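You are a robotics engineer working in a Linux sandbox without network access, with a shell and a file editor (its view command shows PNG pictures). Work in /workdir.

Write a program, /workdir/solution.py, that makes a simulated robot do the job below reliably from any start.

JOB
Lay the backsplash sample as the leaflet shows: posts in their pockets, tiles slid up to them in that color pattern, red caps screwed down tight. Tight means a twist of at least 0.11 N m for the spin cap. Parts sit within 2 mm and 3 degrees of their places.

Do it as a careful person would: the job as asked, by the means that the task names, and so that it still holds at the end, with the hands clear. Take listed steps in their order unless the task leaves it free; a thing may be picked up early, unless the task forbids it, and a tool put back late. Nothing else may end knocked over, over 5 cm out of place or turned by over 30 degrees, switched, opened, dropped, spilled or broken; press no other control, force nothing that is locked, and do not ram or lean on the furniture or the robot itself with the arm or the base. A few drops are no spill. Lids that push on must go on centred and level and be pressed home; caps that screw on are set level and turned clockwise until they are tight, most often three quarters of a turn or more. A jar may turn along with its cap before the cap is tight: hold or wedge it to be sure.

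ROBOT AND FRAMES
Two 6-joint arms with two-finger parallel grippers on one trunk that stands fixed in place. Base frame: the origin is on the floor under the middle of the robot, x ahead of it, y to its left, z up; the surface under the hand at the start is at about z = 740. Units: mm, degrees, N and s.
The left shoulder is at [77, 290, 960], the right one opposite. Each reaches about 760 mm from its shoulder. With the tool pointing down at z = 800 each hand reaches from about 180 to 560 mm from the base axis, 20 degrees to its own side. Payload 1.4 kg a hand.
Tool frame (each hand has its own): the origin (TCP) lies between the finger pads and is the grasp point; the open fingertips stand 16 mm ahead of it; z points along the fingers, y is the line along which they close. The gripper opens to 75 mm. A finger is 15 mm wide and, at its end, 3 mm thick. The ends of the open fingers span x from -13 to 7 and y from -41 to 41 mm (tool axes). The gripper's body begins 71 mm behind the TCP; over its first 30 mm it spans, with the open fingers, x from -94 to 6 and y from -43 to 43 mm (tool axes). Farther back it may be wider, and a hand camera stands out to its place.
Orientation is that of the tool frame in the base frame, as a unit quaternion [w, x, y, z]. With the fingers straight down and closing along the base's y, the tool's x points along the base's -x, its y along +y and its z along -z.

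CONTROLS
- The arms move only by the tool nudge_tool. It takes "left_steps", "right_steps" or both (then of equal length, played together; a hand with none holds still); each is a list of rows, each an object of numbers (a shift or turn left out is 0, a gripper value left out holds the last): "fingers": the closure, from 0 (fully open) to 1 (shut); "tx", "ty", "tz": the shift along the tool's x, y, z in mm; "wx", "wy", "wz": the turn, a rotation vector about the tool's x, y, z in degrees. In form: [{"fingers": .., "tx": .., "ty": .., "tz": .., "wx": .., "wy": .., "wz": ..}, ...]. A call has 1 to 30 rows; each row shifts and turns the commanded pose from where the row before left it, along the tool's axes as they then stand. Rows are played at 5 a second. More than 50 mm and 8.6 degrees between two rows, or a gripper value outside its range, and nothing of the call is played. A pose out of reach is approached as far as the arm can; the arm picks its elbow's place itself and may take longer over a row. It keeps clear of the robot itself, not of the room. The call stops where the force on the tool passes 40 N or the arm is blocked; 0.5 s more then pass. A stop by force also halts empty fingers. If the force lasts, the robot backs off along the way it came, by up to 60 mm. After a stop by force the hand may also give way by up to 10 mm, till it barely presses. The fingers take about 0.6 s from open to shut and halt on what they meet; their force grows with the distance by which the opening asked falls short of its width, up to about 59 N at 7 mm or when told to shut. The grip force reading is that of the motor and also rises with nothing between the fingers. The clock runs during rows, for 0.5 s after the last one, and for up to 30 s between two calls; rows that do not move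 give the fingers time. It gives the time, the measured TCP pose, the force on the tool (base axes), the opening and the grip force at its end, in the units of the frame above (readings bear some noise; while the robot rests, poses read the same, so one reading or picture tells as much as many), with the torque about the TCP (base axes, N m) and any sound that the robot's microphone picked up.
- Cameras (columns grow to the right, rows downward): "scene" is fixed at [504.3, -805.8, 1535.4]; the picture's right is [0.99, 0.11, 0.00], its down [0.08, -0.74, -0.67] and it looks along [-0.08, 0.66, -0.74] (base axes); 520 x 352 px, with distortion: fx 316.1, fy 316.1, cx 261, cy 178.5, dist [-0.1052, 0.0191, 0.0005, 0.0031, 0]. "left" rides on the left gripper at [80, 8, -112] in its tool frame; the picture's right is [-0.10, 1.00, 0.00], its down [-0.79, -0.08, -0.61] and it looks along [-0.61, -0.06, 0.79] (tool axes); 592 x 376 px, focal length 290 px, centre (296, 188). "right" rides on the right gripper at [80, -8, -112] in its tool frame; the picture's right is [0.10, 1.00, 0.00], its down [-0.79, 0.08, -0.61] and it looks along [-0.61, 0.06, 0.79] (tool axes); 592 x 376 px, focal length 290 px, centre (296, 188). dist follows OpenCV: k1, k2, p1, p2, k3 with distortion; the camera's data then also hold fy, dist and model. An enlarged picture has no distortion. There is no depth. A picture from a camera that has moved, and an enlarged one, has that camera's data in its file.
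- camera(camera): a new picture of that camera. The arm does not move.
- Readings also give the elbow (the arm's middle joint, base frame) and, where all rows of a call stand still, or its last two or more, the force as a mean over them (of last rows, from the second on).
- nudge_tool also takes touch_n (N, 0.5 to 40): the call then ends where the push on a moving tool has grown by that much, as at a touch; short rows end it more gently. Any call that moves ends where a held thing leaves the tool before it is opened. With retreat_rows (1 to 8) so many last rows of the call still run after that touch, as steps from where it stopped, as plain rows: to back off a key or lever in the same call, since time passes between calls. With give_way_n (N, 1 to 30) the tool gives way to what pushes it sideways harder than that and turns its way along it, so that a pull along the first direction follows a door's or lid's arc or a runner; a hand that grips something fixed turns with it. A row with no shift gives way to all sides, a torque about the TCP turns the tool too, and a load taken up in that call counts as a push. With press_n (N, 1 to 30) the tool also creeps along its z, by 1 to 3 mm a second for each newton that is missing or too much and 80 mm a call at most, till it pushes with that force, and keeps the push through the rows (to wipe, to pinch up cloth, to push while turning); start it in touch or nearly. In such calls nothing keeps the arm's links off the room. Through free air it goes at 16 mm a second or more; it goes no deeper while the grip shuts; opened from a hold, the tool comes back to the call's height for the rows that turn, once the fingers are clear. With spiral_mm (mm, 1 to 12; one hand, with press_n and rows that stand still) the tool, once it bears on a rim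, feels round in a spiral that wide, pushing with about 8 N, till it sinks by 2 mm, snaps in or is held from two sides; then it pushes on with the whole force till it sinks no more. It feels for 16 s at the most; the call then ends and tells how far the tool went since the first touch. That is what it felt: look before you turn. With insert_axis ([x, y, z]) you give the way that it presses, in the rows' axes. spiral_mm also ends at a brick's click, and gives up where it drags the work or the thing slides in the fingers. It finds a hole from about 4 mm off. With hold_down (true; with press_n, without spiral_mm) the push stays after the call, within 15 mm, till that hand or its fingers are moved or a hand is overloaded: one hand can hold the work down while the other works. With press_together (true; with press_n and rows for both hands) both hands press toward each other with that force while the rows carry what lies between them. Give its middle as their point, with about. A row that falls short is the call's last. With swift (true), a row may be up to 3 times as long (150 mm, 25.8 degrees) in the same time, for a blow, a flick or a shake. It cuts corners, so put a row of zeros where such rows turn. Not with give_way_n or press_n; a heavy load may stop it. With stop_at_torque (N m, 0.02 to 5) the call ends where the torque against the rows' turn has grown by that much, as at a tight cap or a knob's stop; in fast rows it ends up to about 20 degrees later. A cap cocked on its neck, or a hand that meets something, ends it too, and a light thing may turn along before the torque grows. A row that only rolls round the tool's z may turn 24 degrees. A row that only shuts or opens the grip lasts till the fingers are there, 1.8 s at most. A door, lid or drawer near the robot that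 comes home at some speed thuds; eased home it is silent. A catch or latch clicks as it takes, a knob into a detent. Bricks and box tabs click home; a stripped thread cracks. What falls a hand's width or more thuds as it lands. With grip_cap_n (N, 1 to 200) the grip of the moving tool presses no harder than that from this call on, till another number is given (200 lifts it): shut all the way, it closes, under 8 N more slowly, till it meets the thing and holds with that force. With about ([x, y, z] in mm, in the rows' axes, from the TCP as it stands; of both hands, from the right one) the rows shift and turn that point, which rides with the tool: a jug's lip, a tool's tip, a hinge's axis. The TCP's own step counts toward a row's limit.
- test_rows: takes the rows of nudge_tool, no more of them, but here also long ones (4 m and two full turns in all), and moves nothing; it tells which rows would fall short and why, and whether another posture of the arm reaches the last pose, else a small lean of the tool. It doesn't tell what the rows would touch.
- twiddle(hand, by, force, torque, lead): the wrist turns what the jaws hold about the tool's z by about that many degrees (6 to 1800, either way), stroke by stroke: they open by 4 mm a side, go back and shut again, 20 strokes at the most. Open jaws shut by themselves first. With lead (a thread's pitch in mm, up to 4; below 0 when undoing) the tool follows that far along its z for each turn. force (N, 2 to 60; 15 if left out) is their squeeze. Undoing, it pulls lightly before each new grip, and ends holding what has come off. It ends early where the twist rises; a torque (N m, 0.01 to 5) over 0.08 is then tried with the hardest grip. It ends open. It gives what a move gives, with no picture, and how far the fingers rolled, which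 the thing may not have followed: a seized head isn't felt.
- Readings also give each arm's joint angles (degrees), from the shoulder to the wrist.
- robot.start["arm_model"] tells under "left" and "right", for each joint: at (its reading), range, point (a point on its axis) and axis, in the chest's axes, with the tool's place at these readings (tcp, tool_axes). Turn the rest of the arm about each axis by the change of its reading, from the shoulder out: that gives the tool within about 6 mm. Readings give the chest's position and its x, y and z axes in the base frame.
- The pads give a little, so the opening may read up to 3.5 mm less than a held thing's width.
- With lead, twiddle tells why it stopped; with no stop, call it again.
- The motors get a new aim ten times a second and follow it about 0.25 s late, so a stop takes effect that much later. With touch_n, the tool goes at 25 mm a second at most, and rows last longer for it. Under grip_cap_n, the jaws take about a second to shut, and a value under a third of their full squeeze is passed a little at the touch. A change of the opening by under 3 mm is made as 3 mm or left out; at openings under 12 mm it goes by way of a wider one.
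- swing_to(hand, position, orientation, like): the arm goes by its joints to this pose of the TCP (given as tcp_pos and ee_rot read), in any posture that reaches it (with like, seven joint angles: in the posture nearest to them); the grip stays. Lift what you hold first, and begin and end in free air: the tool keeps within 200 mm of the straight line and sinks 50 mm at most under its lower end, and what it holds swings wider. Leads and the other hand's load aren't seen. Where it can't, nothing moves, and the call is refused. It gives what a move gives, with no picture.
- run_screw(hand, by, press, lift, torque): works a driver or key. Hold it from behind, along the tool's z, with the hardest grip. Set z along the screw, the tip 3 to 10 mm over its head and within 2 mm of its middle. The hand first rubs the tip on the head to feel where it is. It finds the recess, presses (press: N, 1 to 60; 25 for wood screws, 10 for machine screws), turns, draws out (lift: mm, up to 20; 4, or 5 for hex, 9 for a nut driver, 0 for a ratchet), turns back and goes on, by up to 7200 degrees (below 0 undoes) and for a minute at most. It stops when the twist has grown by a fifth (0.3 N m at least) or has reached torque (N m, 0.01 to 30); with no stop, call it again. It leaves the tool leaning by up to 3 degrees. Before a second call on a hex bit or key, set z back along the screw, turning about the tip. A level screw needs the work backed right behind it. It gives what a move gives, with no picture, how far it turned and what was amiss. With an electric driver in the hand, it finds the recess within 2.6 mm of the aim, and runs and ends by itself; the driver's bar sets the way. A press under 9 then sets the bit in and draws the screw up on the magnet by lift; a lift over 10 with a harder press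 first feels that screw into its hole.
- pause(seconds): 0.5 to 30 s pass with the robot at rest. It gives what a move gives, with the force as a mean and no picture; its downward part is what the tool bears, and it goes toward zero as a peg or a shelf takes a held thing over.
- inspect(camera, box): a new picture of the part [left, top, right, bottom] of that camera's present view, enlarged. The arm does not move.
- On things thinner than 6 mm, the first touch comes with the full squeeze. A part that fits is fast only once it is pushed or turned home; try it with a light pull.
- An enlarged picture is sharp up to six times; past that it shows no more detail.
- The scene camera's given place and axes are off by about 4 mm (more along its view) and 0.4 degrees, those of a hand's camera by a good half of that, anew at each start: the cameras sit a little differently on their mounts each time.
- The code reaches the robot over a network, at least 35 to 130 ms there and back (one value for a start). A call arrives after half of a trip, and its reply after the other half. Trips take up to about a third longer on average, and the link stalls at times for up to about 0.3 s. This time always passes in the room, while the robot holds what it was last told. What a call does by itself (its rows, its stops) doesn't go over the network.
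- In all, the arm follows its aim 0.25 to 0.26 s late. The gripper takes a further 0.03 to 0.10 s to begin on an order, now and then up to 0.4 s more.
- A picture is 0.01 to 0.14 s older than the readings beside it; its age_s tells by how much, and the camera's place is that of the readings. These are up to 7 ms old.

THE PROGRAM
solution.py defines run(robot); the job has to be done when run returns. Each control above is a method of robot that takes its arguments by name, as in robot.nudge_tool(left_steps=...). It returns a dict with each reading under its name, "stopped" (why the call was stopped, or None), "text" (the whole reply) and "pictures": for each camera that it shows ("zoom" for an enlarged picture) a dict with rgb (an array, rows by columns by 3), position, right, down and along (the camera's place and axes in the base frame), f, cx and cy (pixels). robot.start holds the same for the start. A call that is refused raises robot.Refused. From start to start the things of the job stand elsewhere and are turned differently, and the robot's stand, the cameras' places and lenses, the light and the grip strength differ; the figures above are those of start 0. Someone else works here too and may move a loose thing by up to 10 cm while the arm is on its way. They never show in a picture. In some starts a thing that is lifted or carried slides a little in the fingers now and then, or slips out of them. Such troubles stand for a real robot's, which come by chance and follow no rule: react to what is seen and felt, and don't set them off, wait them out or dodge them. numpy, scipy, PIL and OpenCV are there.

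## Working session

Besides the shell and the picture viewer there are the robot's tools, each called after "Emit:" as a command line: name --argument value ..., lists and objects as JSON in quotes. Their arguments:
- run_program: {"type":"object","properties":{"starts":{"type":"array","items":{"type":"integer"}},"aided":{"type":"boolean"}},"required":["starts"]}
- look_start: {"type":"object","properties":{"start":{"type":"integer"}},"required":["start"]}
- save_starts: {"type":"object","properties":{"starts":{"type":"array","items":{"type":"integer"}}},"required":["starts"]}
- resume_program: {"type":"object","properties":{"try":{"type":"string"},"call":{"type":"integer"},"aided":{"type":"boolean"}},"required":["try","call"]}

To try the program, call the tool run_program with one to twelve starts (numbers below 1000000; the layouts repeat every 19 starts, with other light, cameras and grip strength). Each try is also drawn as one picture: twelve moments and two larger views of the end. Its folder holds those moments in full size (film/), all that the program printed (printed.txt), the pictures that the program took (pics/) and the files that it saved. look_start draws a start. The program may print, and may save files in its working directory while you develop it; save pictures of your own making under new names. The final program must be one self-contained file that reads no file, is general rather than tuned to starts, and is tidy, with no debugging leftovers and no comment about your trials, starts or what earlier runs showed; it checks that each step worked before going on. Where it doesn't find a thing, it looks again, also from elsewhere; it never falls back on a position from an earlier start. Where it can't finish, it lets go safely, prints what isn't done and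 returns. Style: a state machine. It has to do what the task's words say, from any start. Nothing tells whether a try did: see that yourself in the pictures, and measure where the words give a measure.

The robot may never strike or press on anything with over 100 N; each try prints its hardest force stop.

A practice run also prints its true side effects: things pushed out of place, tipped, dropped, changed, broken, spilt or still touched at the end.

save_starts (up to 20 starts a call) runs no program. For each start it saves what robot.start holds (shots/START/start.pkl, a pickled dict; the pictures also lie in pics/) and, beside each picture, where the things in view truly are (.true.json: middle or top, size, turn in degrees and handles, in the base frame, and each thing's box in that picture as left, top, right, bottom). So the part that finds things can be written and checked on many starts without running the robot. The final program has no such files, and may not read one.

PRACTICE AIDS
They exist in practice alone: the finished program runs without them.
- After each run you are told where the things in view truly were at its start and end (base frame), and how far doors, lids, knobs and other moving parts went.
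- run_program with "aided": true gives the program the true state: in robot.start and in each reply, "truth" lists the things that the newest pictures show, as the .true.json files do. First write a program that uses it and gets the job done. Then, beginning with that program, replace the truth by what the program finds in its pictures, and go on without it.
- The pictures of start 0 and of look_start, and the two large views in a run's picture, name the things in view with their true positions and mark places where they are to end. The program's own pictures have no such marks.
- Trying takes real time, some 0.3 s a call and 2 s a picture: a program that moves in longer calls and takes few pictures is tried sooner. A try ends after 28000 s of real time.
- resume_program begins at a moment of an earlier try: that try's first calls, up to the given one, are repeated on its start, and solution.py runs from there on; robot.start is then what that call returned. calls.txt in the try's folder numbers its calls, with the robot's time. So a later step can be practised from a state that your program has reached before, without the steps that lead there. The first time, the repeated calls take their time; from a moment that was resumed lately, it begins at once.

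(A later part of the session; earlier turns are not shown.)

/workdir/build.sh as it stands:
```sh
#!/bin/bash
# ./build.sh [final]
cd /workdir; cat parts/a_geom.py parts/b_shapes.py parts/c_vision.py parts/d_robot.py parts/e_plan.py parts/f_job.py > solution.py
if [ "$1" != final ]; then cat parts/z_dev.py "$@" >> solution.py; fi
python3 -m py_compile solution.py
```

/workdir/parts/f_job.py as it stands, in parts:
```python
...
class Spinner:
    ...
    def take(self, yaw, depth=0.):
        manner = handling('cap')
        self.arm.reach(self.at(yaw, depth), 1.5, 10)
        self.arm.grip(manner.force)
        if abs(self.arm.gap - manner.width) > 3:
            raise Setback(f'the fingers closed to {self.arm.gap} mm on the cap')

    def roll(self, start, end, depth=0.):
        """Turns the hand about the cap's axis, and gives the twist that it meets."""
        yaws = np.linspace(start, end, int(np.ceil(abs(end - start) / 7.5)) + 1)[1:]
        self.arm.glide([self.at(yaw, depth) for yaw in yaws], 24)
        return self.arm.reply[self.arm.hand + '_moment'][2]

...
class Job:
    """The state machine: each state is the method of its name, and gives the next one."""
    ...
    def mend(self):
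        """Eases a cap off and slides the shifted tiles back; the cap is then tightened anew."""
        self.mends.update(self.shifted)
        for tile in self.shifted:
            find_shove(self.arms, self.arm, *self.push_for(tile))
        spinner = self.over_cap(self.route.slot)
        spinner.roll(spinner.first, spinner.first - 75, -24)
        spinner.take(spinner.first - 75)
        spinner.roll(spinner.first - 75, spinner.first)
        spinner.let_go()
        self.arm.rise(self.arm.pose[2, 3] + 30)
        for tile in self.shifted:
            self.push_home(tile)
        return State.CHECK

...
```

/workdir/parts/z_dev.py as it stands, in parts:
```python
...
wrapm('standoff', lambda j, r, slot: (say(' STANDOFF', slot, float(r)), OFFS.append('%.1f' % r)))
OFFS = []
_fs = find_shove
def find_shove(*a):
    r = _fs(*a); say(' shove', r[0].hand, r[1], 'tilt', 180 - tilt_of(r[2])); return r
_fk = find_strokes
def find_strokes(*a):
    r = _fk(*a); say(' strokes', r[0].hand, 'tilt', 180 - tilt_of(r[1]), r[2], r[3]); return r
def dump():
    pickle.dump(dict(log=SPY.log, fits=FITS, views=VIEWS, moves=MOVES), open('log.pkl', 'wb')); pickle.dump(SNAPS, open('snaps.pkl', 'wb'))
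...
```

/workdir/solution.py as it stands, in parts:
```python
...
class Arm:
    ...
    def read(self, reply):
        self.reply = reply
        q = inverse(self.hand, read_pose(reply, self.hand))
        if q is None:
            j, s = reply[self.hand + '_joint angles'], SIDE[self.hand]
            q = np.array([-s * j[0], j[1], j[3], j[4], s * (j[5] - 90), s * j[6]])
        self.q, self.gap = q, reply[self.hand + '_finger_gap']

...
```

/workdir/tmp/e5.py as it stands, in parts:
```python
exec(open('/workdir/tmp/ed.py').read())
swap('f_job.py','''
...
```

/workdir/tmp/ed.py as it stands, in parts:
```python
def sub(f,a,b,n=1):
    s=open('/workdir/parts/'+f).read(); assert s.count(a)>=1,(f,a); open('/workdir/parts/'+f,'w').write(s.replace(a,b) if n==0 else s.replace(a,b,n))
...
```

```bash
cd /workdir; cat parts/e_plan.py
```

```text
# ---------------------------------------------------------------- what goes where, and by which grip

ROW_HOME, ROW_ENTRY = 26.4, 48.4
THREAD_START, THREAD_PITCH = 17., 3.
MARGIN_SPOTS = [(x, side) for x in (-130, -70, 0, 70, 130) for side in (-1, 1)]


@dataclass(frozen=True)
class Slot:
    """A place on the board, whose label lies at -y. Row 1 is the rear row and row -1 the front one."""
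    kind: str
    x: float
    row: int = 0

    @property
    def home(self):
        return shift(self.x, self.row * ROW_HOME, {'post': -POCKET_DEPTH, 'cap': TILE_HEIGHT}.get(self.kind, 0.))

    def __str__(self):
        return f"{('', 'rear ', 'front ')[self.row]}{('middle', 'right', 'left')[int(np.sign(self.x))]} {self.kind}"


STAGES = [
    [Slot('post', -PITCH), Slot('post', PITCH)],
    [Slot('green long tile', -PITCH, 1), Slot('white long tile', PITCH, 1)],
    [Slot('white half tile', -1.5 * PITCH, -1), Slot('green long tile', 0., -1), Slot('blue half tile', 1.5 * PITCH, -1)],
    [Slot('cap', -PITCH), Slot('cap', PITCH)],
]
SLOTS = [slot for stage in STAGES for slot in stage]


@dataclass(frozen=True)
class Handling:
    """The fingers' gaps before, in and after a grip, its force, and the turns that leave the thing looking the same."""
    opening: float
    width: float
    release: float
    force: float
    spins: tuple


def handling(kind):
    return {'post': Handling(32., 9.5, 28., 35., (0, 180)),
            'cap': Handling(44., 26.5, 44., 24., tuple(range(0, 360, 45)))}.get(kind, Handling(62., 49., 59., 40., (0, 180)))


@lru_cache(None)
def surface(kind):
    """Points that cover the tops of a thing's solids."""
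    points = []
    for solid in SHAPES[kind].solids:
        low, high = solid.min(0), solid.max(0)
        axes = [np.linspace(low[k], high[k], int((high[k] - low[k]) / 3) + 2) for k in (0, 1)]
        points += [(x, y, high[2]) for x in axes[0] for y in axes[1] if np.hypot(x, y) <= norm(solid[:, :2]).max() + 0.1]
    return np.array(points)


@dataclass(eq=False)
class Thing:
    """Credit tells how well the pictures bear a thing out; failures are the tool's poses at tries that went wrong."""
    kind: str
    pose: np.ndarray
    credit: float = np.inf
    failures: list = field(default_factory=list)

    @property
    def solids(self):
        return [apply(self.pose, solid) for solid in SHAPES[self.kind].solids]

    @property
    def corners(self):
        return np.concatenate(self.solids)

    @property
    def points(self):
        return apply(self.pose, surface(self.kind))

    def overlaps(self, other):
        def within(a, b):
            x, y, z = abs(apply(inv(a.pose), b.pose[:3, 3]))
            return x < SHAPES[a.kind].size[0] / 2 + 8 and y < SHAPES[a.kind].size[1] / 2 + 8 and z < 25
        return within(self, other) or within(other, self)


def points_of(things):
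    return np.concatenate([thing.points for thing in things] + [np.zeros((0, 3))])


@lru_cache(None)
def gripper_hulls(gap):
    camera = block(50, 56, -150, -100) + (90, 0, 0)
    pieces = gripper_solids(gap) + [camera]
    return [ConvexHull(piece).equations for piece in pieces], np.concatenate(pieces[-2:])


def crowding(T, gap, obstacles):
    """A cost for the gripper at T coming close to these points, or to the table with its body."""
    hulls, body = gripper_hulls(gap)
    if apply(T, body)[:, 2].min() < BOARD_TOP + 18:
        return np.inf
    near = apply(inv(T), obstacles[norm(obstacles - T[:3, 3]) < 170])
    if not len(near):
        return 0.
    room = min((near @ planes[:, :3].T + planes[:, 3]).max(1).min() for planes in hulls)
    return max(4 - room, 0.) if room > 0 else np.inf


def strain(arm, T, comfort=1.):
    """A cost for the arm's posture at T. It jumps where the room to the nearest limit is less than the comfort asked."""
    q = arm.joints_for(T, 2.)
    if q is None:
        return np.inf
    room = min((np.minimum(q - JOINT_LOW, JOINT_HIGH - q).min() - 2) / 4, (q[2] - 27) / 11,
               (apart(T @ arm.mount, frame(p=arm_root(arm.hand))) - 90) / 40,
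               (room_from_stand(forward(arm.hand, q)) - 3 - arm.caution) / 7)
    if room < 0.15:
        return np.inf
    cost = max(55 - q[2], 0) / 12 + max(abs(q[5]) - 85, 0) / 20 + max(abs(q[4]) - 40, 0) / 20
    return cost + (room < comfort) * (10 + 20 * (comfort - room))


def fingertips(gap):
    """Points along the edges of the fingers' lowest parts, in the tool frame."""
    pieces = gripper_solids(gap)[0:4:2]
    return np.concatenate([piece[:4] + s * (piece[4:] - piece[:4]) for piece in pieces for s in np.linspace(0, 0.6, 17)])


def cap_grip(pitch):
    return tool_pose((0, 0, 23), 0, pitch) @ shift(1.5, 0, -6)


@lru_cache(None)
def grips(kind):
    """The poses of the tool, in a thing's frame, in which it can be held, each with a cost."""
    if kind == 'cap':
        return [(cap_grip(pitch), abs(pitch) / 12) for pitch in (0, -10, -18, -25, 12, 22)]
    if kind == 'post':
        return [(tool_pose((0, 0, 31), yaw, pitch) @ shift(3, 0, 0), abs(pitch) / 12)
                for yaw in range(0, 180, 15) for pitch in (0, -10, -18, -25, 12, 22)]
    offsets = (10, 28, 45, -12, -30, -45) if 'long' in kind else (0, 15, -15)
    found = []
    for pitch, offset in itertools.product((0, 9, 17, 24, -10, -18), offsets):
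        tips = apply(tool_pose((0, 0, 0), 0, pitch), fingertips(TILE_WIDTH))
        lift = 1.5 - tips[:, 2].min()
        middle = tips[tips[:, 2] + lift < TILE_HEIGHT, 0].mean()
        found.append((tool_pose((-offset - middle, 0, lift), 0, pitch), abs(pitch) / 15 + abs(offset - offsets[0]) / 35))
    return found


def ways_in(slot):
    """Paths into a slot, as a thing's poses on the board from hovering to resting, each with a cost.

    Posts and tiles go in tilted and short of their places, and are then pushed up to the pocket's corner or the rib.
    """
    if slot.kind == 'cap':
        return [([shift(slot.x, 0, 36), shift(slot.x, 0, 9)], 0.)]
    ways = []
    if slot.kind == 'post':
        for i, j in itertools.product((-1, 1), repeat=2):
            corner = (i * FOOT[0] / 2, j * FOOT[1] / 2, 0)
            ways.append(([shift(slot.x + i * d, j * d, z) @ about(corner, turn(-j * tilt, i * tilt, 0))
                          for d, z, tilt in ((-2.5, 4, 5), (-2.5, -5.5, 5), (11, -5.5, 5), (10, -7.5, 0))], 0.))
        return ways
    half = SHAPES[slot.kind].size[0] / 2
    slope = 5. if 'long' in slot.kind else 9.
    leads = [-np.sign(slot.x)] if slot.x else (-1, 1)
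    for lead, lean, nearer in itertools.product(leads, range(-15, 16, 3), (0, 8)):
        corner = (lead * half, -np.sign(lean) * TILE_WIDTH / 2, 0)
        steps = ((-5, 8, slope), (-5, -6, slope), (8, -6, slope), (6, -3.5, 0), (2, -2.5, 0))
        ways.append(([shift(slot.x + lead * d, slot.row * (ROW_ENTRY - nearer), z)
                      @ about(corner, turn(y=lead * tilt) @ turn(x=lean)) for d, z, tilt in steps], abs(lean) / 2 + nearer))
    return ways


def ways_aside(kind, spot):
    """The path to a spot on the board's free margin, where a thing can change hands."""
    x, side = spot
    place = shift(x, side * 90) if kind.endswith('tile') else flat(x, side * 80, 0, 90)
    return [([shift(z=8) @ place, shift(z=-3) @ place], abs(x) / 200)]


def screened(arm, T, thing):
    """Whether the robot's stand hides some of a thing from the camera, with the tool hovering over T."""
    x, _, z = apply(T, arm.mount[:3, 3]) + 28 * UP
    return x + (thing.pose[0, 3] - 30 - x) * (z - STAND_TOP) / (z - thing.pose[2, 3]) < STAND_FRONT


def best_take(arm, thing, grip, obstacles, comfort=1.):
    """The cost of taking a thing by a grip, and the best of the thing's like poses for it."""
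    manner = handling(thing.kind)
    options = []
    for spin in manner.spins:
        pose = thing.pose @ turn(z=spin)
        T = pose @ grip
        cost = strain(arm, T, comfort) + 6 * sum(norm(twist(inv(T) @ failure)[3:]) < 25 for failure in thing.failures)
        if cost < np.inf:
            cost += crowding(T, manner.opening, obstacles) + 20 * screened(arm, T, thing)
        options.append((cost, pose))
    return min(options, key=lambda option: option[0])


def best_put(arm, kind, grip, board, ways, obstacles, comfort=1.):
    """The cost of putting a held thing down on one of these ways, and the best of them."""
    manner = handling(kind)
    best = (np.inf, None)
    for (way, cost), spin in itertools.product(sorted(ways, key=lambda w: w[1]), manner.spins):
        hovering, resting = (board @ pose @ turn(z=spin) @ grip for pose in (way[0], way[-1]))
        if cost < best[0]:
            cost += max(strain(arm, hovering, comfort), strain(arm, resting, comfort))
        if cost < best[0]:
            cost += crowding(shift(z=3) @ resting, manner.release, obstacles)
        if cost < best[0]:
            best = (cost, [pose @ turn(z=spin) for pose in way])
    return best


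@dataclass
class Route:
    """The next move of a thing on its way to a slot: along one of these ways, or drawn nearer by so many mm."""
    cost: float
    thing: Thing
    slot: Slot
    arm: Arm = None
    grip: np.ndarray = None
    ways: list = None
    aside: bool = False
    draw: float = 0.


def toward_robot(tile):
    """A frame at the foot of a tile's far side, with x along the way to the robot."""
    spin = -90 if tile.pose[0, 1] > 0 else 90
    return levelled(tile.pose, tile.pose[2, 3]) @ turn(z=spin) @ shift(-TILE_WIDTH / 2)


def find_route(arms, thing, slot, board, others, vacated):
    """The cheapest way to bring a thing to its slot: directly, by the margin, or after drawing it nearer.

    A tile is only drawn as far as other tiles have lain, which shows that the rails go on.
    """
    kind = thing.kind
    obstacles = points_of(others)
    options = [(arm, grip, cost) for arm in arms for grip, cost in grips(kind)]
    entry = ways_in(slot)
    beside = points_of([other for other in others if kind != 'cap' or other.kind != 'post'])

    def takes(item):
        return np.array([cost + best_take(arm, item, grip, obstacles)[0] for arm, grip, cost in options])

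    def puts(ways, points):
        return np.array([best_put(arm, kind, grip, board, ways, points)[0] for arm, grip, _ in options])

    finish = puts(entry, beside)
    legs = [(finish, entry)]
    if (takes(thing) + finish).min() > 4:
        for spot in MARGIN_SPOTS:
            ways = ways_aside(kind, spot)
            resting = Thing(kind, board @ shift(z=3) @ ways[0][0][-1])
            if apart(resting.pose, thing.pose) > 25 and not any(resting.overlaps(other) for other in others):
                legs.append((puts(ways, obstacles) + 5 + (takes(resting) + finish).min(), ways))

    def cheapest(item):
        start = takes(item)
        totals, ways = min(((start + costs, ways) for costs, ways in legs), key=lambda leg: leg[0].min())
        return Route(totals.min(), thing, slot, *options[totals.argmin()][:2], ways, ways is not entry)

    routes = [cheapest(thing)]
    if kind.endswith('tile') and routes[0].cost > 4 and apart(thing.pose, board) > 220:
        face = toward_robot(thing)
        rails = max([x for x, y, _ in apply(inv(face), np.reshape(vacated, (-1, 3))) if abs(y) < 35 and x < 220] + [25.])
        for length in np.arange(15., min(rails, 110), 15.):
            moved = Thing(kind, shift(*face[:3, 0] * length) @ thing.pose)
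            if len(obstacles) and norm(obstacles[:, None, :2] - moved.points[None, ::2, :2]).min() < 10:
                break
            routes.append(Route(cheapest(moved).cost + 3 + length / 40, thing, slot, draw=length))
    return min(routes, key=lambda route: route.cost)


def find_shove(arms, at_work, face, length, obstacles):
    """An arm, a gap and the tool's pose at first touch, to push an upright face along the x axis of its frame."""
    best = (np.inf, None)
    for yaw, pitch, side in itertools.product((0, 90, 180, 270), (0, 12, 22, -12, -22, -32), range(-40, 41, 8)):
        gap = 0. if yaw % 180 else 30.
        if (gap and side) or np.hypot(pitch, side) > 43:
            continue
        T = tool_pose((0, 0, 0), yaw, pitch, side)
        tips = apply(T, fingertips(gap))
        tips[:, 2] -= (lift := tips[:, 2].min() - max(2.5 - np.hypot(pitch, side) / 15, 0.5))
        low = tips[tips[:, 2] < TILE_HEIGHT]
        overhang = low[:, 0].max() - low[low[:, 2] < 4, 0].max()
        touch = face @ shift(-low[:, 0].max(), -low[:, 1].mean(), -lift) @ T
        way = face[:3, 0]
        for arm in arms:
            cost = (abs(pitch) + abs(side)) / 14 + overhang / 2 + gap / 60 + 2 * (arm is not at_work)
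            for T in (shift(*-11 * way) @ touch, shift(*length * way) @ touch):
                cost += strain(arm, T, 0.4) if cost < best[0] else 0
                cost += crowding(T, gap, obstacles) if cost < best[0] else 0
            if cost < best[0]:
                best = (cost, (arm, gap, touch))
    if best[1] is None:
        raise Setback('neither arm can push the tile')
    return best[1]


def find_strokes(arms, at_work, centre):
    """An arm, a grip, and the yaws between which it can turn a cap that stands here."""
    best = (np.inf, None)
    for arm, (grip, cost) in itertools.product(arms, grips('cap')):
        yaws = np.arange(-200, 201, 10)
        costs = np.array([strain(arm, centre @ turn(z=yaw) @ grip, 0.7) for yaw in yaws])
        for span in (6, 12, 18):
            for first in range(len(yaws) - span):
                total = cost + costs[first:first + span + 1].max() + 36 / span + 1.5 * (arm is not at_work)
                if total < best[0]:
                    best = (total, (arm, grip, yaws[first + span], yaws[first]))
    if best[1] is None:
        raise Setback('neither arm can turn the cap')
    return best[1]


def find_vantage(arms, at_work, thing, height, across=False):
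    """An arm, a gap and a pose of the tool, this far above a thing, from which the camera sees its outline.

    A view across the thing's length shows best where its ends lie.
    """
    outline = thing.points[abs(surface(thing.kind)[:, :2] / np.array(SHAPES[thing.kind].size)).max(1) > 0.47]
    best = (np.inf, None)
    for arm, gap in itertools.product(arms, (0., FULL_GAP)):
        for yaw, pitch, back in itertools.product(range(0, 360, 30), (0, -15), (-10, 35, 70, 110, 160)):
            T = levelled(thing.pose, thing.pose[2, 3]) @ turn(z=yaw) @ tool_pose((-back, 0, height), 0, pitch)
            cost = back / 100 - pitch / 40 + 3 * (arm is not at_work) + across * abs(wrap(yaw - 90, 180)) / 12
            if cost < best[0]:
                cost += strain(arm, T, 0.4)
            if cost < best[0]:
                cost += 8 * (1 - arm.in_sight(T, gap, outline).mean()) + abs(arm.joints_for(T) - arm.q).max() / 100
            if cost < best[0]:
                best = (cost, (arm, gap, T))
    if best[1] is None:
        raise Setback(f'neither hand can look at the {thing.kind}')
    return best[1]
```

```bash
cd /workdir; cat > tmp/e1.py <<'EOF'
exec(open('/workdir/tmp/ed.py').read())
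sub('parts/f_job.py', """        spinner.roll(spinner.first, spinner.first - 75, -24)
        spinner.take(spinner.first - 75)
        spinner.roll(spinner.first - 75, spinner.first)
""", """        start = max(spinner.first - 75, spinner.last)
        spinner.roll(spinner.first, start, -24)
        spinner.take(start)
        spinner.roll(start, spinner.first)
""")
sub('parts/z_dev.py', "OFFS = []\n", """OFFS = []
if os.path.exists('/workdir/tmp/force_mend'):
    _so = Job.standoff
    def _forced(self, slot):
        r = _so(self, slot)
        return max(r, 1.3) if not self.mends[slot] and slot.x > 0 else r
    Job.standoff = _forced
""")
EOF
cat tmp/ed.py; python3 tmp/e1.py; touch tmp/force_mend; ./build.sh; grep -n "start = max" solution.py
```

```text
def sub(f,a,b,n=1):
    s=open('/workdir/parts/'+f).read(); assert s.count(a)>=1,(f,a); open('/workdir/parts/'+f,'w').write(s.replace(a,b) if n==0 else s.replace(a,b,n))
def swap(f,start,end,new):
    s=open('/workdir/parts/'+f).read(); i=s.index(start); j=s.index(end,i) if end else len(s); open('/workdir/parts/'+f,'w').write(s[:i]+new+s[j:])Traceback (most recent call last):
  File "/workdir/tmp/e1.py", line 2, in <module>
    sub('parts/f_job.py', """        spinner.roll(spinner.first, spinner.first - 75, -24)
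    ~~~^^^^^^^^^^^^^^^^^^^^^^^^^^^^^^^^^^^^^^^^^^^^^^^^^^^^^^^^^^^^^^^^^^^^^^^^^^^^^^^^^^
            spinner.take(spinner.first - 75)
            ^^^^^^^^^^^^^^^^^^^^^^^^^^^^^^^^
    ...<4 lines>...
            spinner.roll(start, spinner.first)
            ^^^^^^^^^^^^^^^^^^^^^^^^^^^^^^^^^^
    """)
    ^^^^
  File "<string>", line 2, in sub
FileNotFoundError: [Errno 2] No such file or directory: '/workdir/parts/parts/f_job.py'
```

```bash
cd /workdir; sed -i "s#'parts/#'#g" tmp/e1.py; python3 tmp/e1.py; ./build.sh; grep -n "start = max\|force_mend" solution.py
```

```text
1726:        start = max(spinner.first - 75, spinner.last)
1867:if os.path.exists('/workdir/tmp/force_mend'):
```

Emit:
run_program --starts '[124,113,112,123,118,122]' --aided true

```text
start 124: the program ran to its end; ended at 1067 s after 742 calls; force stops 0; side effects: none; picture: runs/027_start124/film.png
truly, at the start (base frame, mm): tile backer board middle [545.0, -120.0, 749.0], turned 91.0 degrees; green long tile middle [600.0, -473.0, 758.0], turned -98.0 degrees; white long tile middle [653.0, 188.0, 758.0], turned -92.0 degrees; green long tile middle [574.0, 191.0, 758.0], turned -92.0 degrees; white half tile middle [520.0, -463.0, 758.0], turned -98.0 degrees; blue half tile middle [441.0, -452.0, 758.0], turned -98.0 degrees; leveling post middle [442.0, 276.0, 764.0], turned 15.0 degrees; leveling post middle [353.0, -421.0, 764.0], turned 127.0 degrees; spin cap middle [506.0, 271.0, 760.0], turned 156.0 degrees; spin cap middle [457.0, -537.0, 760.0], turned -176.0 degrees; right tile board middle [486.0, -458.0, 747.0], turned -98.0 degrees; left tile board middle [539.0, 193.0, 747.0], turned -92.0 degrees
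truly, at the end (base frame, mm): tile backer board middle [545.0, -120.0, 749.0], turned 91.0 degrees; green long tile middle [573.0, -119.0, 758.0], turned 92.0 degrees; white long tile middle [517.0, -44.0, 758.0], turned -89.0 degrees; green long tile middle [520.0, -197.0, 758.0], turned -89.0 degrees; white half tile middle [574.0, -234.0, 758.0], turned -90.0 degrees; blue half tile middle [570.0, -5.0, 758.0], turned 91.0 degrees; leveling post middle [544.0, -43.0, 768.0], turned -90.0 degrees; spin cap middle [544.0, -43.0, 776.0], turned 63.0 degrees; spin cap middle [547.0, -197.0, 776.0], turned -5.0 degrees; right tile board middle [486.0, -458.0, 747.0], turned -98.0 degrees; left tile board middle [539.0, 193.0, 747.0], turned -92.0 degrees
[89] The right post does not sit as it should.
[669] The rear right white long tile stands 1.3 mm off.
[673] The front right blue half tile stands 1.3 mm off.
[741] The sample is laid and both caps are tight.
front middle g 0.5 -1.6 z4.0 y1.0; rear right whi 0.1 0.3 z4.0 y0.0; rear left gree -0.2 -0.1 z4.0 y0.0; front left whi 0.1 -0.6 z4.0 y-1.0; front right bl -0.1 -0.6 z4.0 y0.0; right post 0.6 -0.3 z14.0 y-1.0; right cap 0.6 -0.3 z22.0 ; left cap -0.6 -0.7 z22.0 
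standoffs 0.4 0.2 0.6 0.3 -0.4 0.3 0.9

start 113: the program ran to its end; ended at 1044 s after 729 calls; force stops 0; side effects: none; picture: runs/027_start113/film.png
truly, at the start (base frame, mm): tile backer board middle [465.0, -118.0, 749.0], turned 85.0 degrees; green long tile middle [585.0, -487.0, 758.0], turned -95.0 degrees; white long tile middle [611.0, 225.0, 758.0], turned -90.0 degrees; green long tile middle [531.0, 226.0, 758.0], turned -90.0 degrees; white half tile middle [505.0, -480.0, 758.0], turned -95.0 degrees; blue half tile middle [425.0, -473.0, 758.0], turned -95.0 degrees; leveling post middle [332.0, 117.0, 758.0], turned 116.0 degrees; leveling post middle [379.0, -543.0, 764.0], turned 113.0 degrees; spin cap middle [439.0, 207.0, 760.0], turned 160.0 degrees; spin cap middle [440.0, -383.0, 760.0], turned -82.0 degrees; right tile board middle [470.0, -477.0, 747.0], turned -95.0 degrees; left tile board middle [496.0, 226.0, 747.0], turned -90.0 degrees
truly, at the end (base frame, mm): tile backer board middle [465.0, -118.0, 749.0], turned 85.0 degrees; green long tile middle [492.0, -119.0, 758.0], turned -95.0 degrees; white long tile middle [445.0, -39.0, 758.0], turned -95.0 degrees; green long tile middle [432.0, -191.0, 758.0], turned -95.0 degrees; white half tile middle [481.0, -234.0, 758.0], turned 85.0 degrees; blue half tile middle [502.0, -6.0, 758.0], turned 86.0 degrees; leveling post middle [458.0, -194.0, 768.0], turned -96.0 degrees; spin cap middle [471.0, -42.0, 776.0], turned 41.0 degrees; spin cap middle [458.0, -194.0, 776.0], turned -57.0 degrees; right tile board middle [470.0, -477.0, 747.0], turned -95.0 degrees; left tile board middle [496.0, 226.0, 747.0], turned -90.0 degrees
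[527] The rear right white long tile stands 1.3 mm off.
[539] The front right blue half tile stands 1.3 mm off.
[728] The sample is laid and both caps are tight.
front middle g 1.4 -0.6 z4.0 y0.0; rear right whi 0.6 0.4 z4.0 y0.0; rear left gree 0.8 0.1 z4.0 y0.0; front left whi 0.4 0.4 z4.0 y0.0; front right bl 0.2 -0.7 z4.0 y1.0; left post 0.1 0.3 z14.0 y-1.0; right cap -0.2 0.6 z22.0 ; left cap 0.1 0.3 z22.0 
standoffs 0.2 0.3 0.7 -0.2 0.5 1.2 0.7 -0.4

start 112: the program ran to its end; ended at 1409 s after 966 calls; force stops 0; side effects: none; picture: runs/027_start112/film.png
truly, at the start (base frame, mm): tile backer board middle [531.0, -48.0, 749.0], turned -99.0 degrees; green long tile middle [617.0, -400.0, 758.0], turned -99.0 degrees; white long tile middle [610.0, 255.0, 758.0], turned -90.0 degrees; green long tile middle [530.0, 255.0, 758.0], turned -90.0 degrees; white half tile middle [538.0, -387.0, 758.0], turned -99.0 degrees; blue half tile middle [459.0, -374.0, 758.0], turned -99.0 degrees; leveling post middle [456.0, 249.0, 764.0], turned -62.0 degrees; leveling post middle [392.0, -466.0, 761.0], turned -122.0 degrees; spin cap middle [361.0, 353.0, 758.0], turned 77.0 degrees; spin cap middle [432.0, -295.0, 760.0], turned 67.0 degrees; left tile board middle [495.0, 255.0, 747.0], turned -90.0 degrees; right tile board middle [504.0, -381.0, 747.0], turned -99.0 degrees
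truly, at the end (base frame, mm): tile backer board middle [531.0, -49.0, 749.0], turned -99.0 degrees; green long tile middle [505.0, -45.0, 758.0], turned 82.0 degrees; white long tile middle [546.0, -129.0, 758.0], turned 81.0 degrees; green long tile middle [569.0, 23.0, 758.0], turned -98.0 degrees; white half tile middle [521.0, 69.0, 758.0], turned 81.0 degrees; blue half tile middle [488.0, -159.0, 758.0], turned 81.0 degrees; leveling post middle [520.0, -125.0, 768.0], turned -101.0 degrees; spin cap middle [542.0, 27.0, 776.0], turned 50.0 degrees; spin cap middle [520.0, -125.0, 776.0], turned 97.0 degrees; right tile board middle [502.0, -381.0, 747.0], turned -99.0 degrees; left tile board middle [495.0, 255.0, 747.0], turned -90.0 degrees
[23] No post is where it was seen.
[49] Setback in GRASP: the right hand stays 12 mm from its aim.
[112] No post is where it was seen.
[117] No post is where it was seen.
[145] Setback in PUT: the right hand stays 7 mm from its aim.
[157] Setback in PUT: the right hand stays 15 mm from its aim.
[169] Setback in PUT: the right hand stays 15 mm from its aim.
[180] No post is where it was seen.
[725] The front middle green long tile stands 1.9 mm off.
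[900] The rear right white long tile stands 1.3 mm off.
[904] The front right blue half tile stands 1.3 mm off.
[965] The sample is laid and both caps are tight.
front middle g 0.1 0.1 z4.0 y1.0; rear right whi 0.3 0.9 z4.0 y0.0; rear left gree -0.7 -0.1 z4.0 y1.0; front left whi -0.4 -1.9 z4.0 y0.0; front right bl 0.8 1.1 z4.0 y0.0; right post 0.4 1.0 z14.0 y-2.0; left cap -0.4 -1.0 z22.0 ; right cap 0.4 1.0 z22.0 
standoffs -0.3 -0.5 1.9 -0.2 1.1 0.1 0.2 0.4 0.3 0.3

start 123: the program ran to its end; ended at 1073 s after 799 calls; force stops 0; side effects: none; picture: runs/027_start123/film.png
truly, at the start (base frame, mm): tile backer board middle [540.0, -12.0, 749.0], turned -84.0 degrees; green long tile middle [632.0, -315.0, 758.0], turned -69.0 degrees; white long tile middle [616.0, 318.0, 758.0], turned -85.0 degrees; green long tile middle [536.0, 311.0, 758.0], turned -85.0 degrees; white half tile middle [557.0, -343.0, 758.0], turned -69.0 degrees; blue half tile middle [482.0, -372.0, 758.0], turned -69.0 degrees; leveling post middle [415.0, 397.0, 762.0], turned -173.0 degrees; leveling post middle [523.0, -253.0, 762.0], turned -120.0 degrees; spin cap middle [338.0, 301.0, 758.0], turned 74.0 degrees; spin cap middle [568.0, -420.0, 760.0], turned -146.0 degrees; left tile board middle [501.0, 308.0, 747.0], turned -85.0 degrees; right tile board middle [524.0, -356.0, 747.0], turned -69.0 degrees
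truly, at the end (base frame, mm): tile backer board middle [540.0, -12.0, 749.0], turned -84.0 degrees; green long tile middle [504.0, -11.0, 762.0], turned 93.0 degrees; white long tile middle [574.0, -86.0, 758.0], turned 96.0 degrees; green long tile middle [561.0, 66.0, 762.0], turned -90.0 degrees; white half tile middle [506.0, 104.0, 762.0], turned 90.0 degrees; blue half tile middle [525.0, -128.0, 758.0], turned 96.0 degrees; leveling post middle [532.0, 65.0, 772.0], turned -109.0 degrees; leveling post middle [547.0, -88.0, 768.0], turned -84.0 degrees; spin cap middle [532.0, 65.0, 780.0], turned 33.0 degrees; spin cap middle [567.0, -421.0, 760.0], turned -146.0 degrees; left tile board middle [501.0, 308.0, 747.0], turned -85.0 degrees; right tile board middle [523.0, -356.0, 747.0], turned -69.0 degrees
[55] No post is where it was seen.
[176] The rear left green long tile does not sit as it should.
[620] Setback in SCREW: the cap is not down tight.
[642] Setback in SCREW: the cap is not down tight.
[667] Setback in SCREW: the cap is not down tight.
[694] Setback in SCREW: the cap is not down tight.
[718] Setback in SCREW: the cap is not down tight.
[745] Setback in SCREW: the cap is not down tight.
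[769] Setback in SCREW: the cap is not down tight.
[796] Setback in SCREW: the cap is not down tight.
[798] Not done: left cap, right cap.
front middle g -4.8 -9.3 z8.0 y-3.0; rear right whi 0.7 -0.3 z4.0 y0.0; rear left gree 1.0 2.6 z8.0 y-6.0; front left whi -4.3 4.7 z8.0 y-6.0; front right bl -0.8 -0.6 z4.0 y0.0; left post -1.0 0.1 z18.0 y-25.0; right post -0.1 -1.0 z14.0 y0.0; left cap -1.0 0.1 z26.0 ; right cap 333.2 -15.9 z6.0 
standoffs

start 118: the program ran to its end; ended at 1092 s after 736 calls; force stops 0; side effects: none; picture: runs/027_start118/film.png
truly, at the start (base frame, mm): tile backer board middle [534.0, -80.0, 749.0], turned -80.0 degrees; green long tile middle [610.0, -395.0, 758.0], turned -90.0 degrees; white long tile middle [610.0, 242.0, 758.0], turned -99.0 degrees; green long tile middle [531.0, 255.0, 758.0], turned -99.0 degrees; white half tile middle [530.0, -395.0, 758.0], turned -90.0 degrees; blue half tile middle [450.0, -395.0, 758.0], turned -90.0 degrees; leveling post middle [402.0, 180.0, 762.0], turned 149.0 degrees; leveling post middle [501.0, -491.0, 762.0], turned 49.0 degrees; spin cap middle [334.0, 198.0, 759.0], turned -14.0 degrees; spin cap middle [333.0, -479.0, 758.0], turned 137.0 degrees; left tile board middle [496.0, 261.0, 747.0], turned -99.0 degrees; right tile board middle [495.0, -395.0, 747.0], turned -90.0 degrees
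truly, at the end (base frame, mm): tile backer board middle [534.0, -80.0, 749.0], turned -80.0 degrees; green long tile middle [507.0, -85.0, 758.0], turned 100.0 degrees; white long tile middle [574.0, -150.0, 758.0], turned -81.0 degrees; green long tile middle [547.0, 0.0, 758.0], turned 100.0 degrees; white half tile middle [488.0, 29.0, 758.0], turned 99.0 degrees; blue half tile middle [527.0, -197.0, 758.0], turned 101.0 degrees; leveling post middle [521.0, -4.0, 768.0], turned 99.0 degrees; spin cap middle [521.0, -4.0, 776.0], turned 7.0 degrees; spin cap middle [547.0, -155.0, 776.0], turned 128.0 degrees; right tile board middle [495.0, -395.0, 747.0], turned -90.0 degrees; left tile board middle [496.0, 261.0, 747.0], turned -99.0 degrees
[514] The rear right white long tile stands 1.3 mm off.
[526] The front right blue half tile stands 1.3 mm off.
[735] The sample is laid and both caps are tight.
front middle g 0.2 -1.1 z4.0 y0.0; rear right whi -0.5 0.8 z4.0 y-1.0; rear left gree -0.1 0.3 z4.0 y0.0; front left whi -0.7 0.0 z4.0 y-1.0; front right bl -0.6 -0.8 z4.0 y1.0; left post -0.7 0.4 z14.0 y-1.0; left cap -0.7 0.4 z22.0 ; right cap -0.3 -0.2 z22.0 
standoffs 0.4 -0.6 1.1 0.5 0.6 -0.1 -0.3 0.0

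start 122: the program ran to its end; ended at 1059 s after 692 calls; force stops 0; side effects: none; picture: runs/027_start122/film.png
truly, at the start (base frame, mm): tile backer board middle [470.0, -111.0, 749.0], turned 103.0 degrees; green long tile middle [647.0, -446.0, 758.0], turned -88.0 degrees; white long tile middle [606.0, 233.0, 758.0], turned -87.0 degrees; green long tile middle [526.0, 228.0, 758.0], turned -87.0 degrees; white half tile middle [567.0, -449.0, 758.0], turned -88.0 degrees; blue half tile middle [487.0, -453.0, 758.0], turned -88.0 degrees; leveling post middle [436.0, 213.0, 764.0], turned 175.0 degrees; leveling post middle [377.0, -524.0, 762.0], turned 24.0 degrees; spin cap middle [346.0, 198.0, 760.0], turned -176.0 degrees; spin cap middle [371.0, -377.0, 759.0], turned -110.0 degrees; right tile board middle [532.0, -451.0, 747.0], turned -88.0 degrees; left tile board middle [491.0, 226.0, 747.0], turned -87.0 degrees; cold handle middle [594.0, 700.0, 787.0], turned -90.0 degrees
truly, at the end (base frame, mm): tile backer board middle [470.0, -111.0, 749.0], turned 103.0 degrees; green long tile middle [496.0, -105.0, 758.0], turned 103.0 degrees; white long tile middle [428.0, -43.0, 758.0], turned -77.0 degrees; green long tile middle [461.0, -191.0, 758.0], turned -78.0 degrees; white half tile middle [521.0, -218.0, 758.0], turned -77.0 degrees; blue half tile middle [471.0, 7.0, 758.0], turned -77.0 degrees; leveling post middle [454.0, -36.0, 768.0], turned -79.0 degrees; leveling post middle [487.0, -186.0, 768.0], turned 101.0 degrees; spin cap middle [454.0, -36.0, 776.0], turned -175.0 degrees; spin cap middle [487.0, -186.0, 776.0], turned 54.0 degrees; right tile board middle [532.0, -451.0, 747.0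], turned -88.0 degrees; left tile board middle [491.0, 226.0, 747.0], turned -87.0 degrees; cold handle middle [594.0, 700.0, 787.0], turned -90.0 degrees
[494] The rear right white long tile stands 1.3 mm off.
[502] The front right blue half tile stands 1.3 mm off.
[691] The sample is laid and both caps are tight.
front middle g -0.0 -0.3 z4.0 y0.0; rear right whi -0.7 -0.8 z4.0 y0.0; rear left gree 0.5 0.4 z4.0 y-1.0; front left whi -1.1 0.8 z4.0 y0.0; front right bl 0.2 -1.1 z4.0 y0.0; right post 0.3 -1.3 z14.0 y-2.0; left post -0.5 0.3 z14.0 y-2.0; right cap 0.3 -1.3 z22.0 ; left cap -0.5 0.3 z22.0 
standoffs 0.4 -0.1 0.4 0.1 -0.3 -0.0 0.9 -0.7
```

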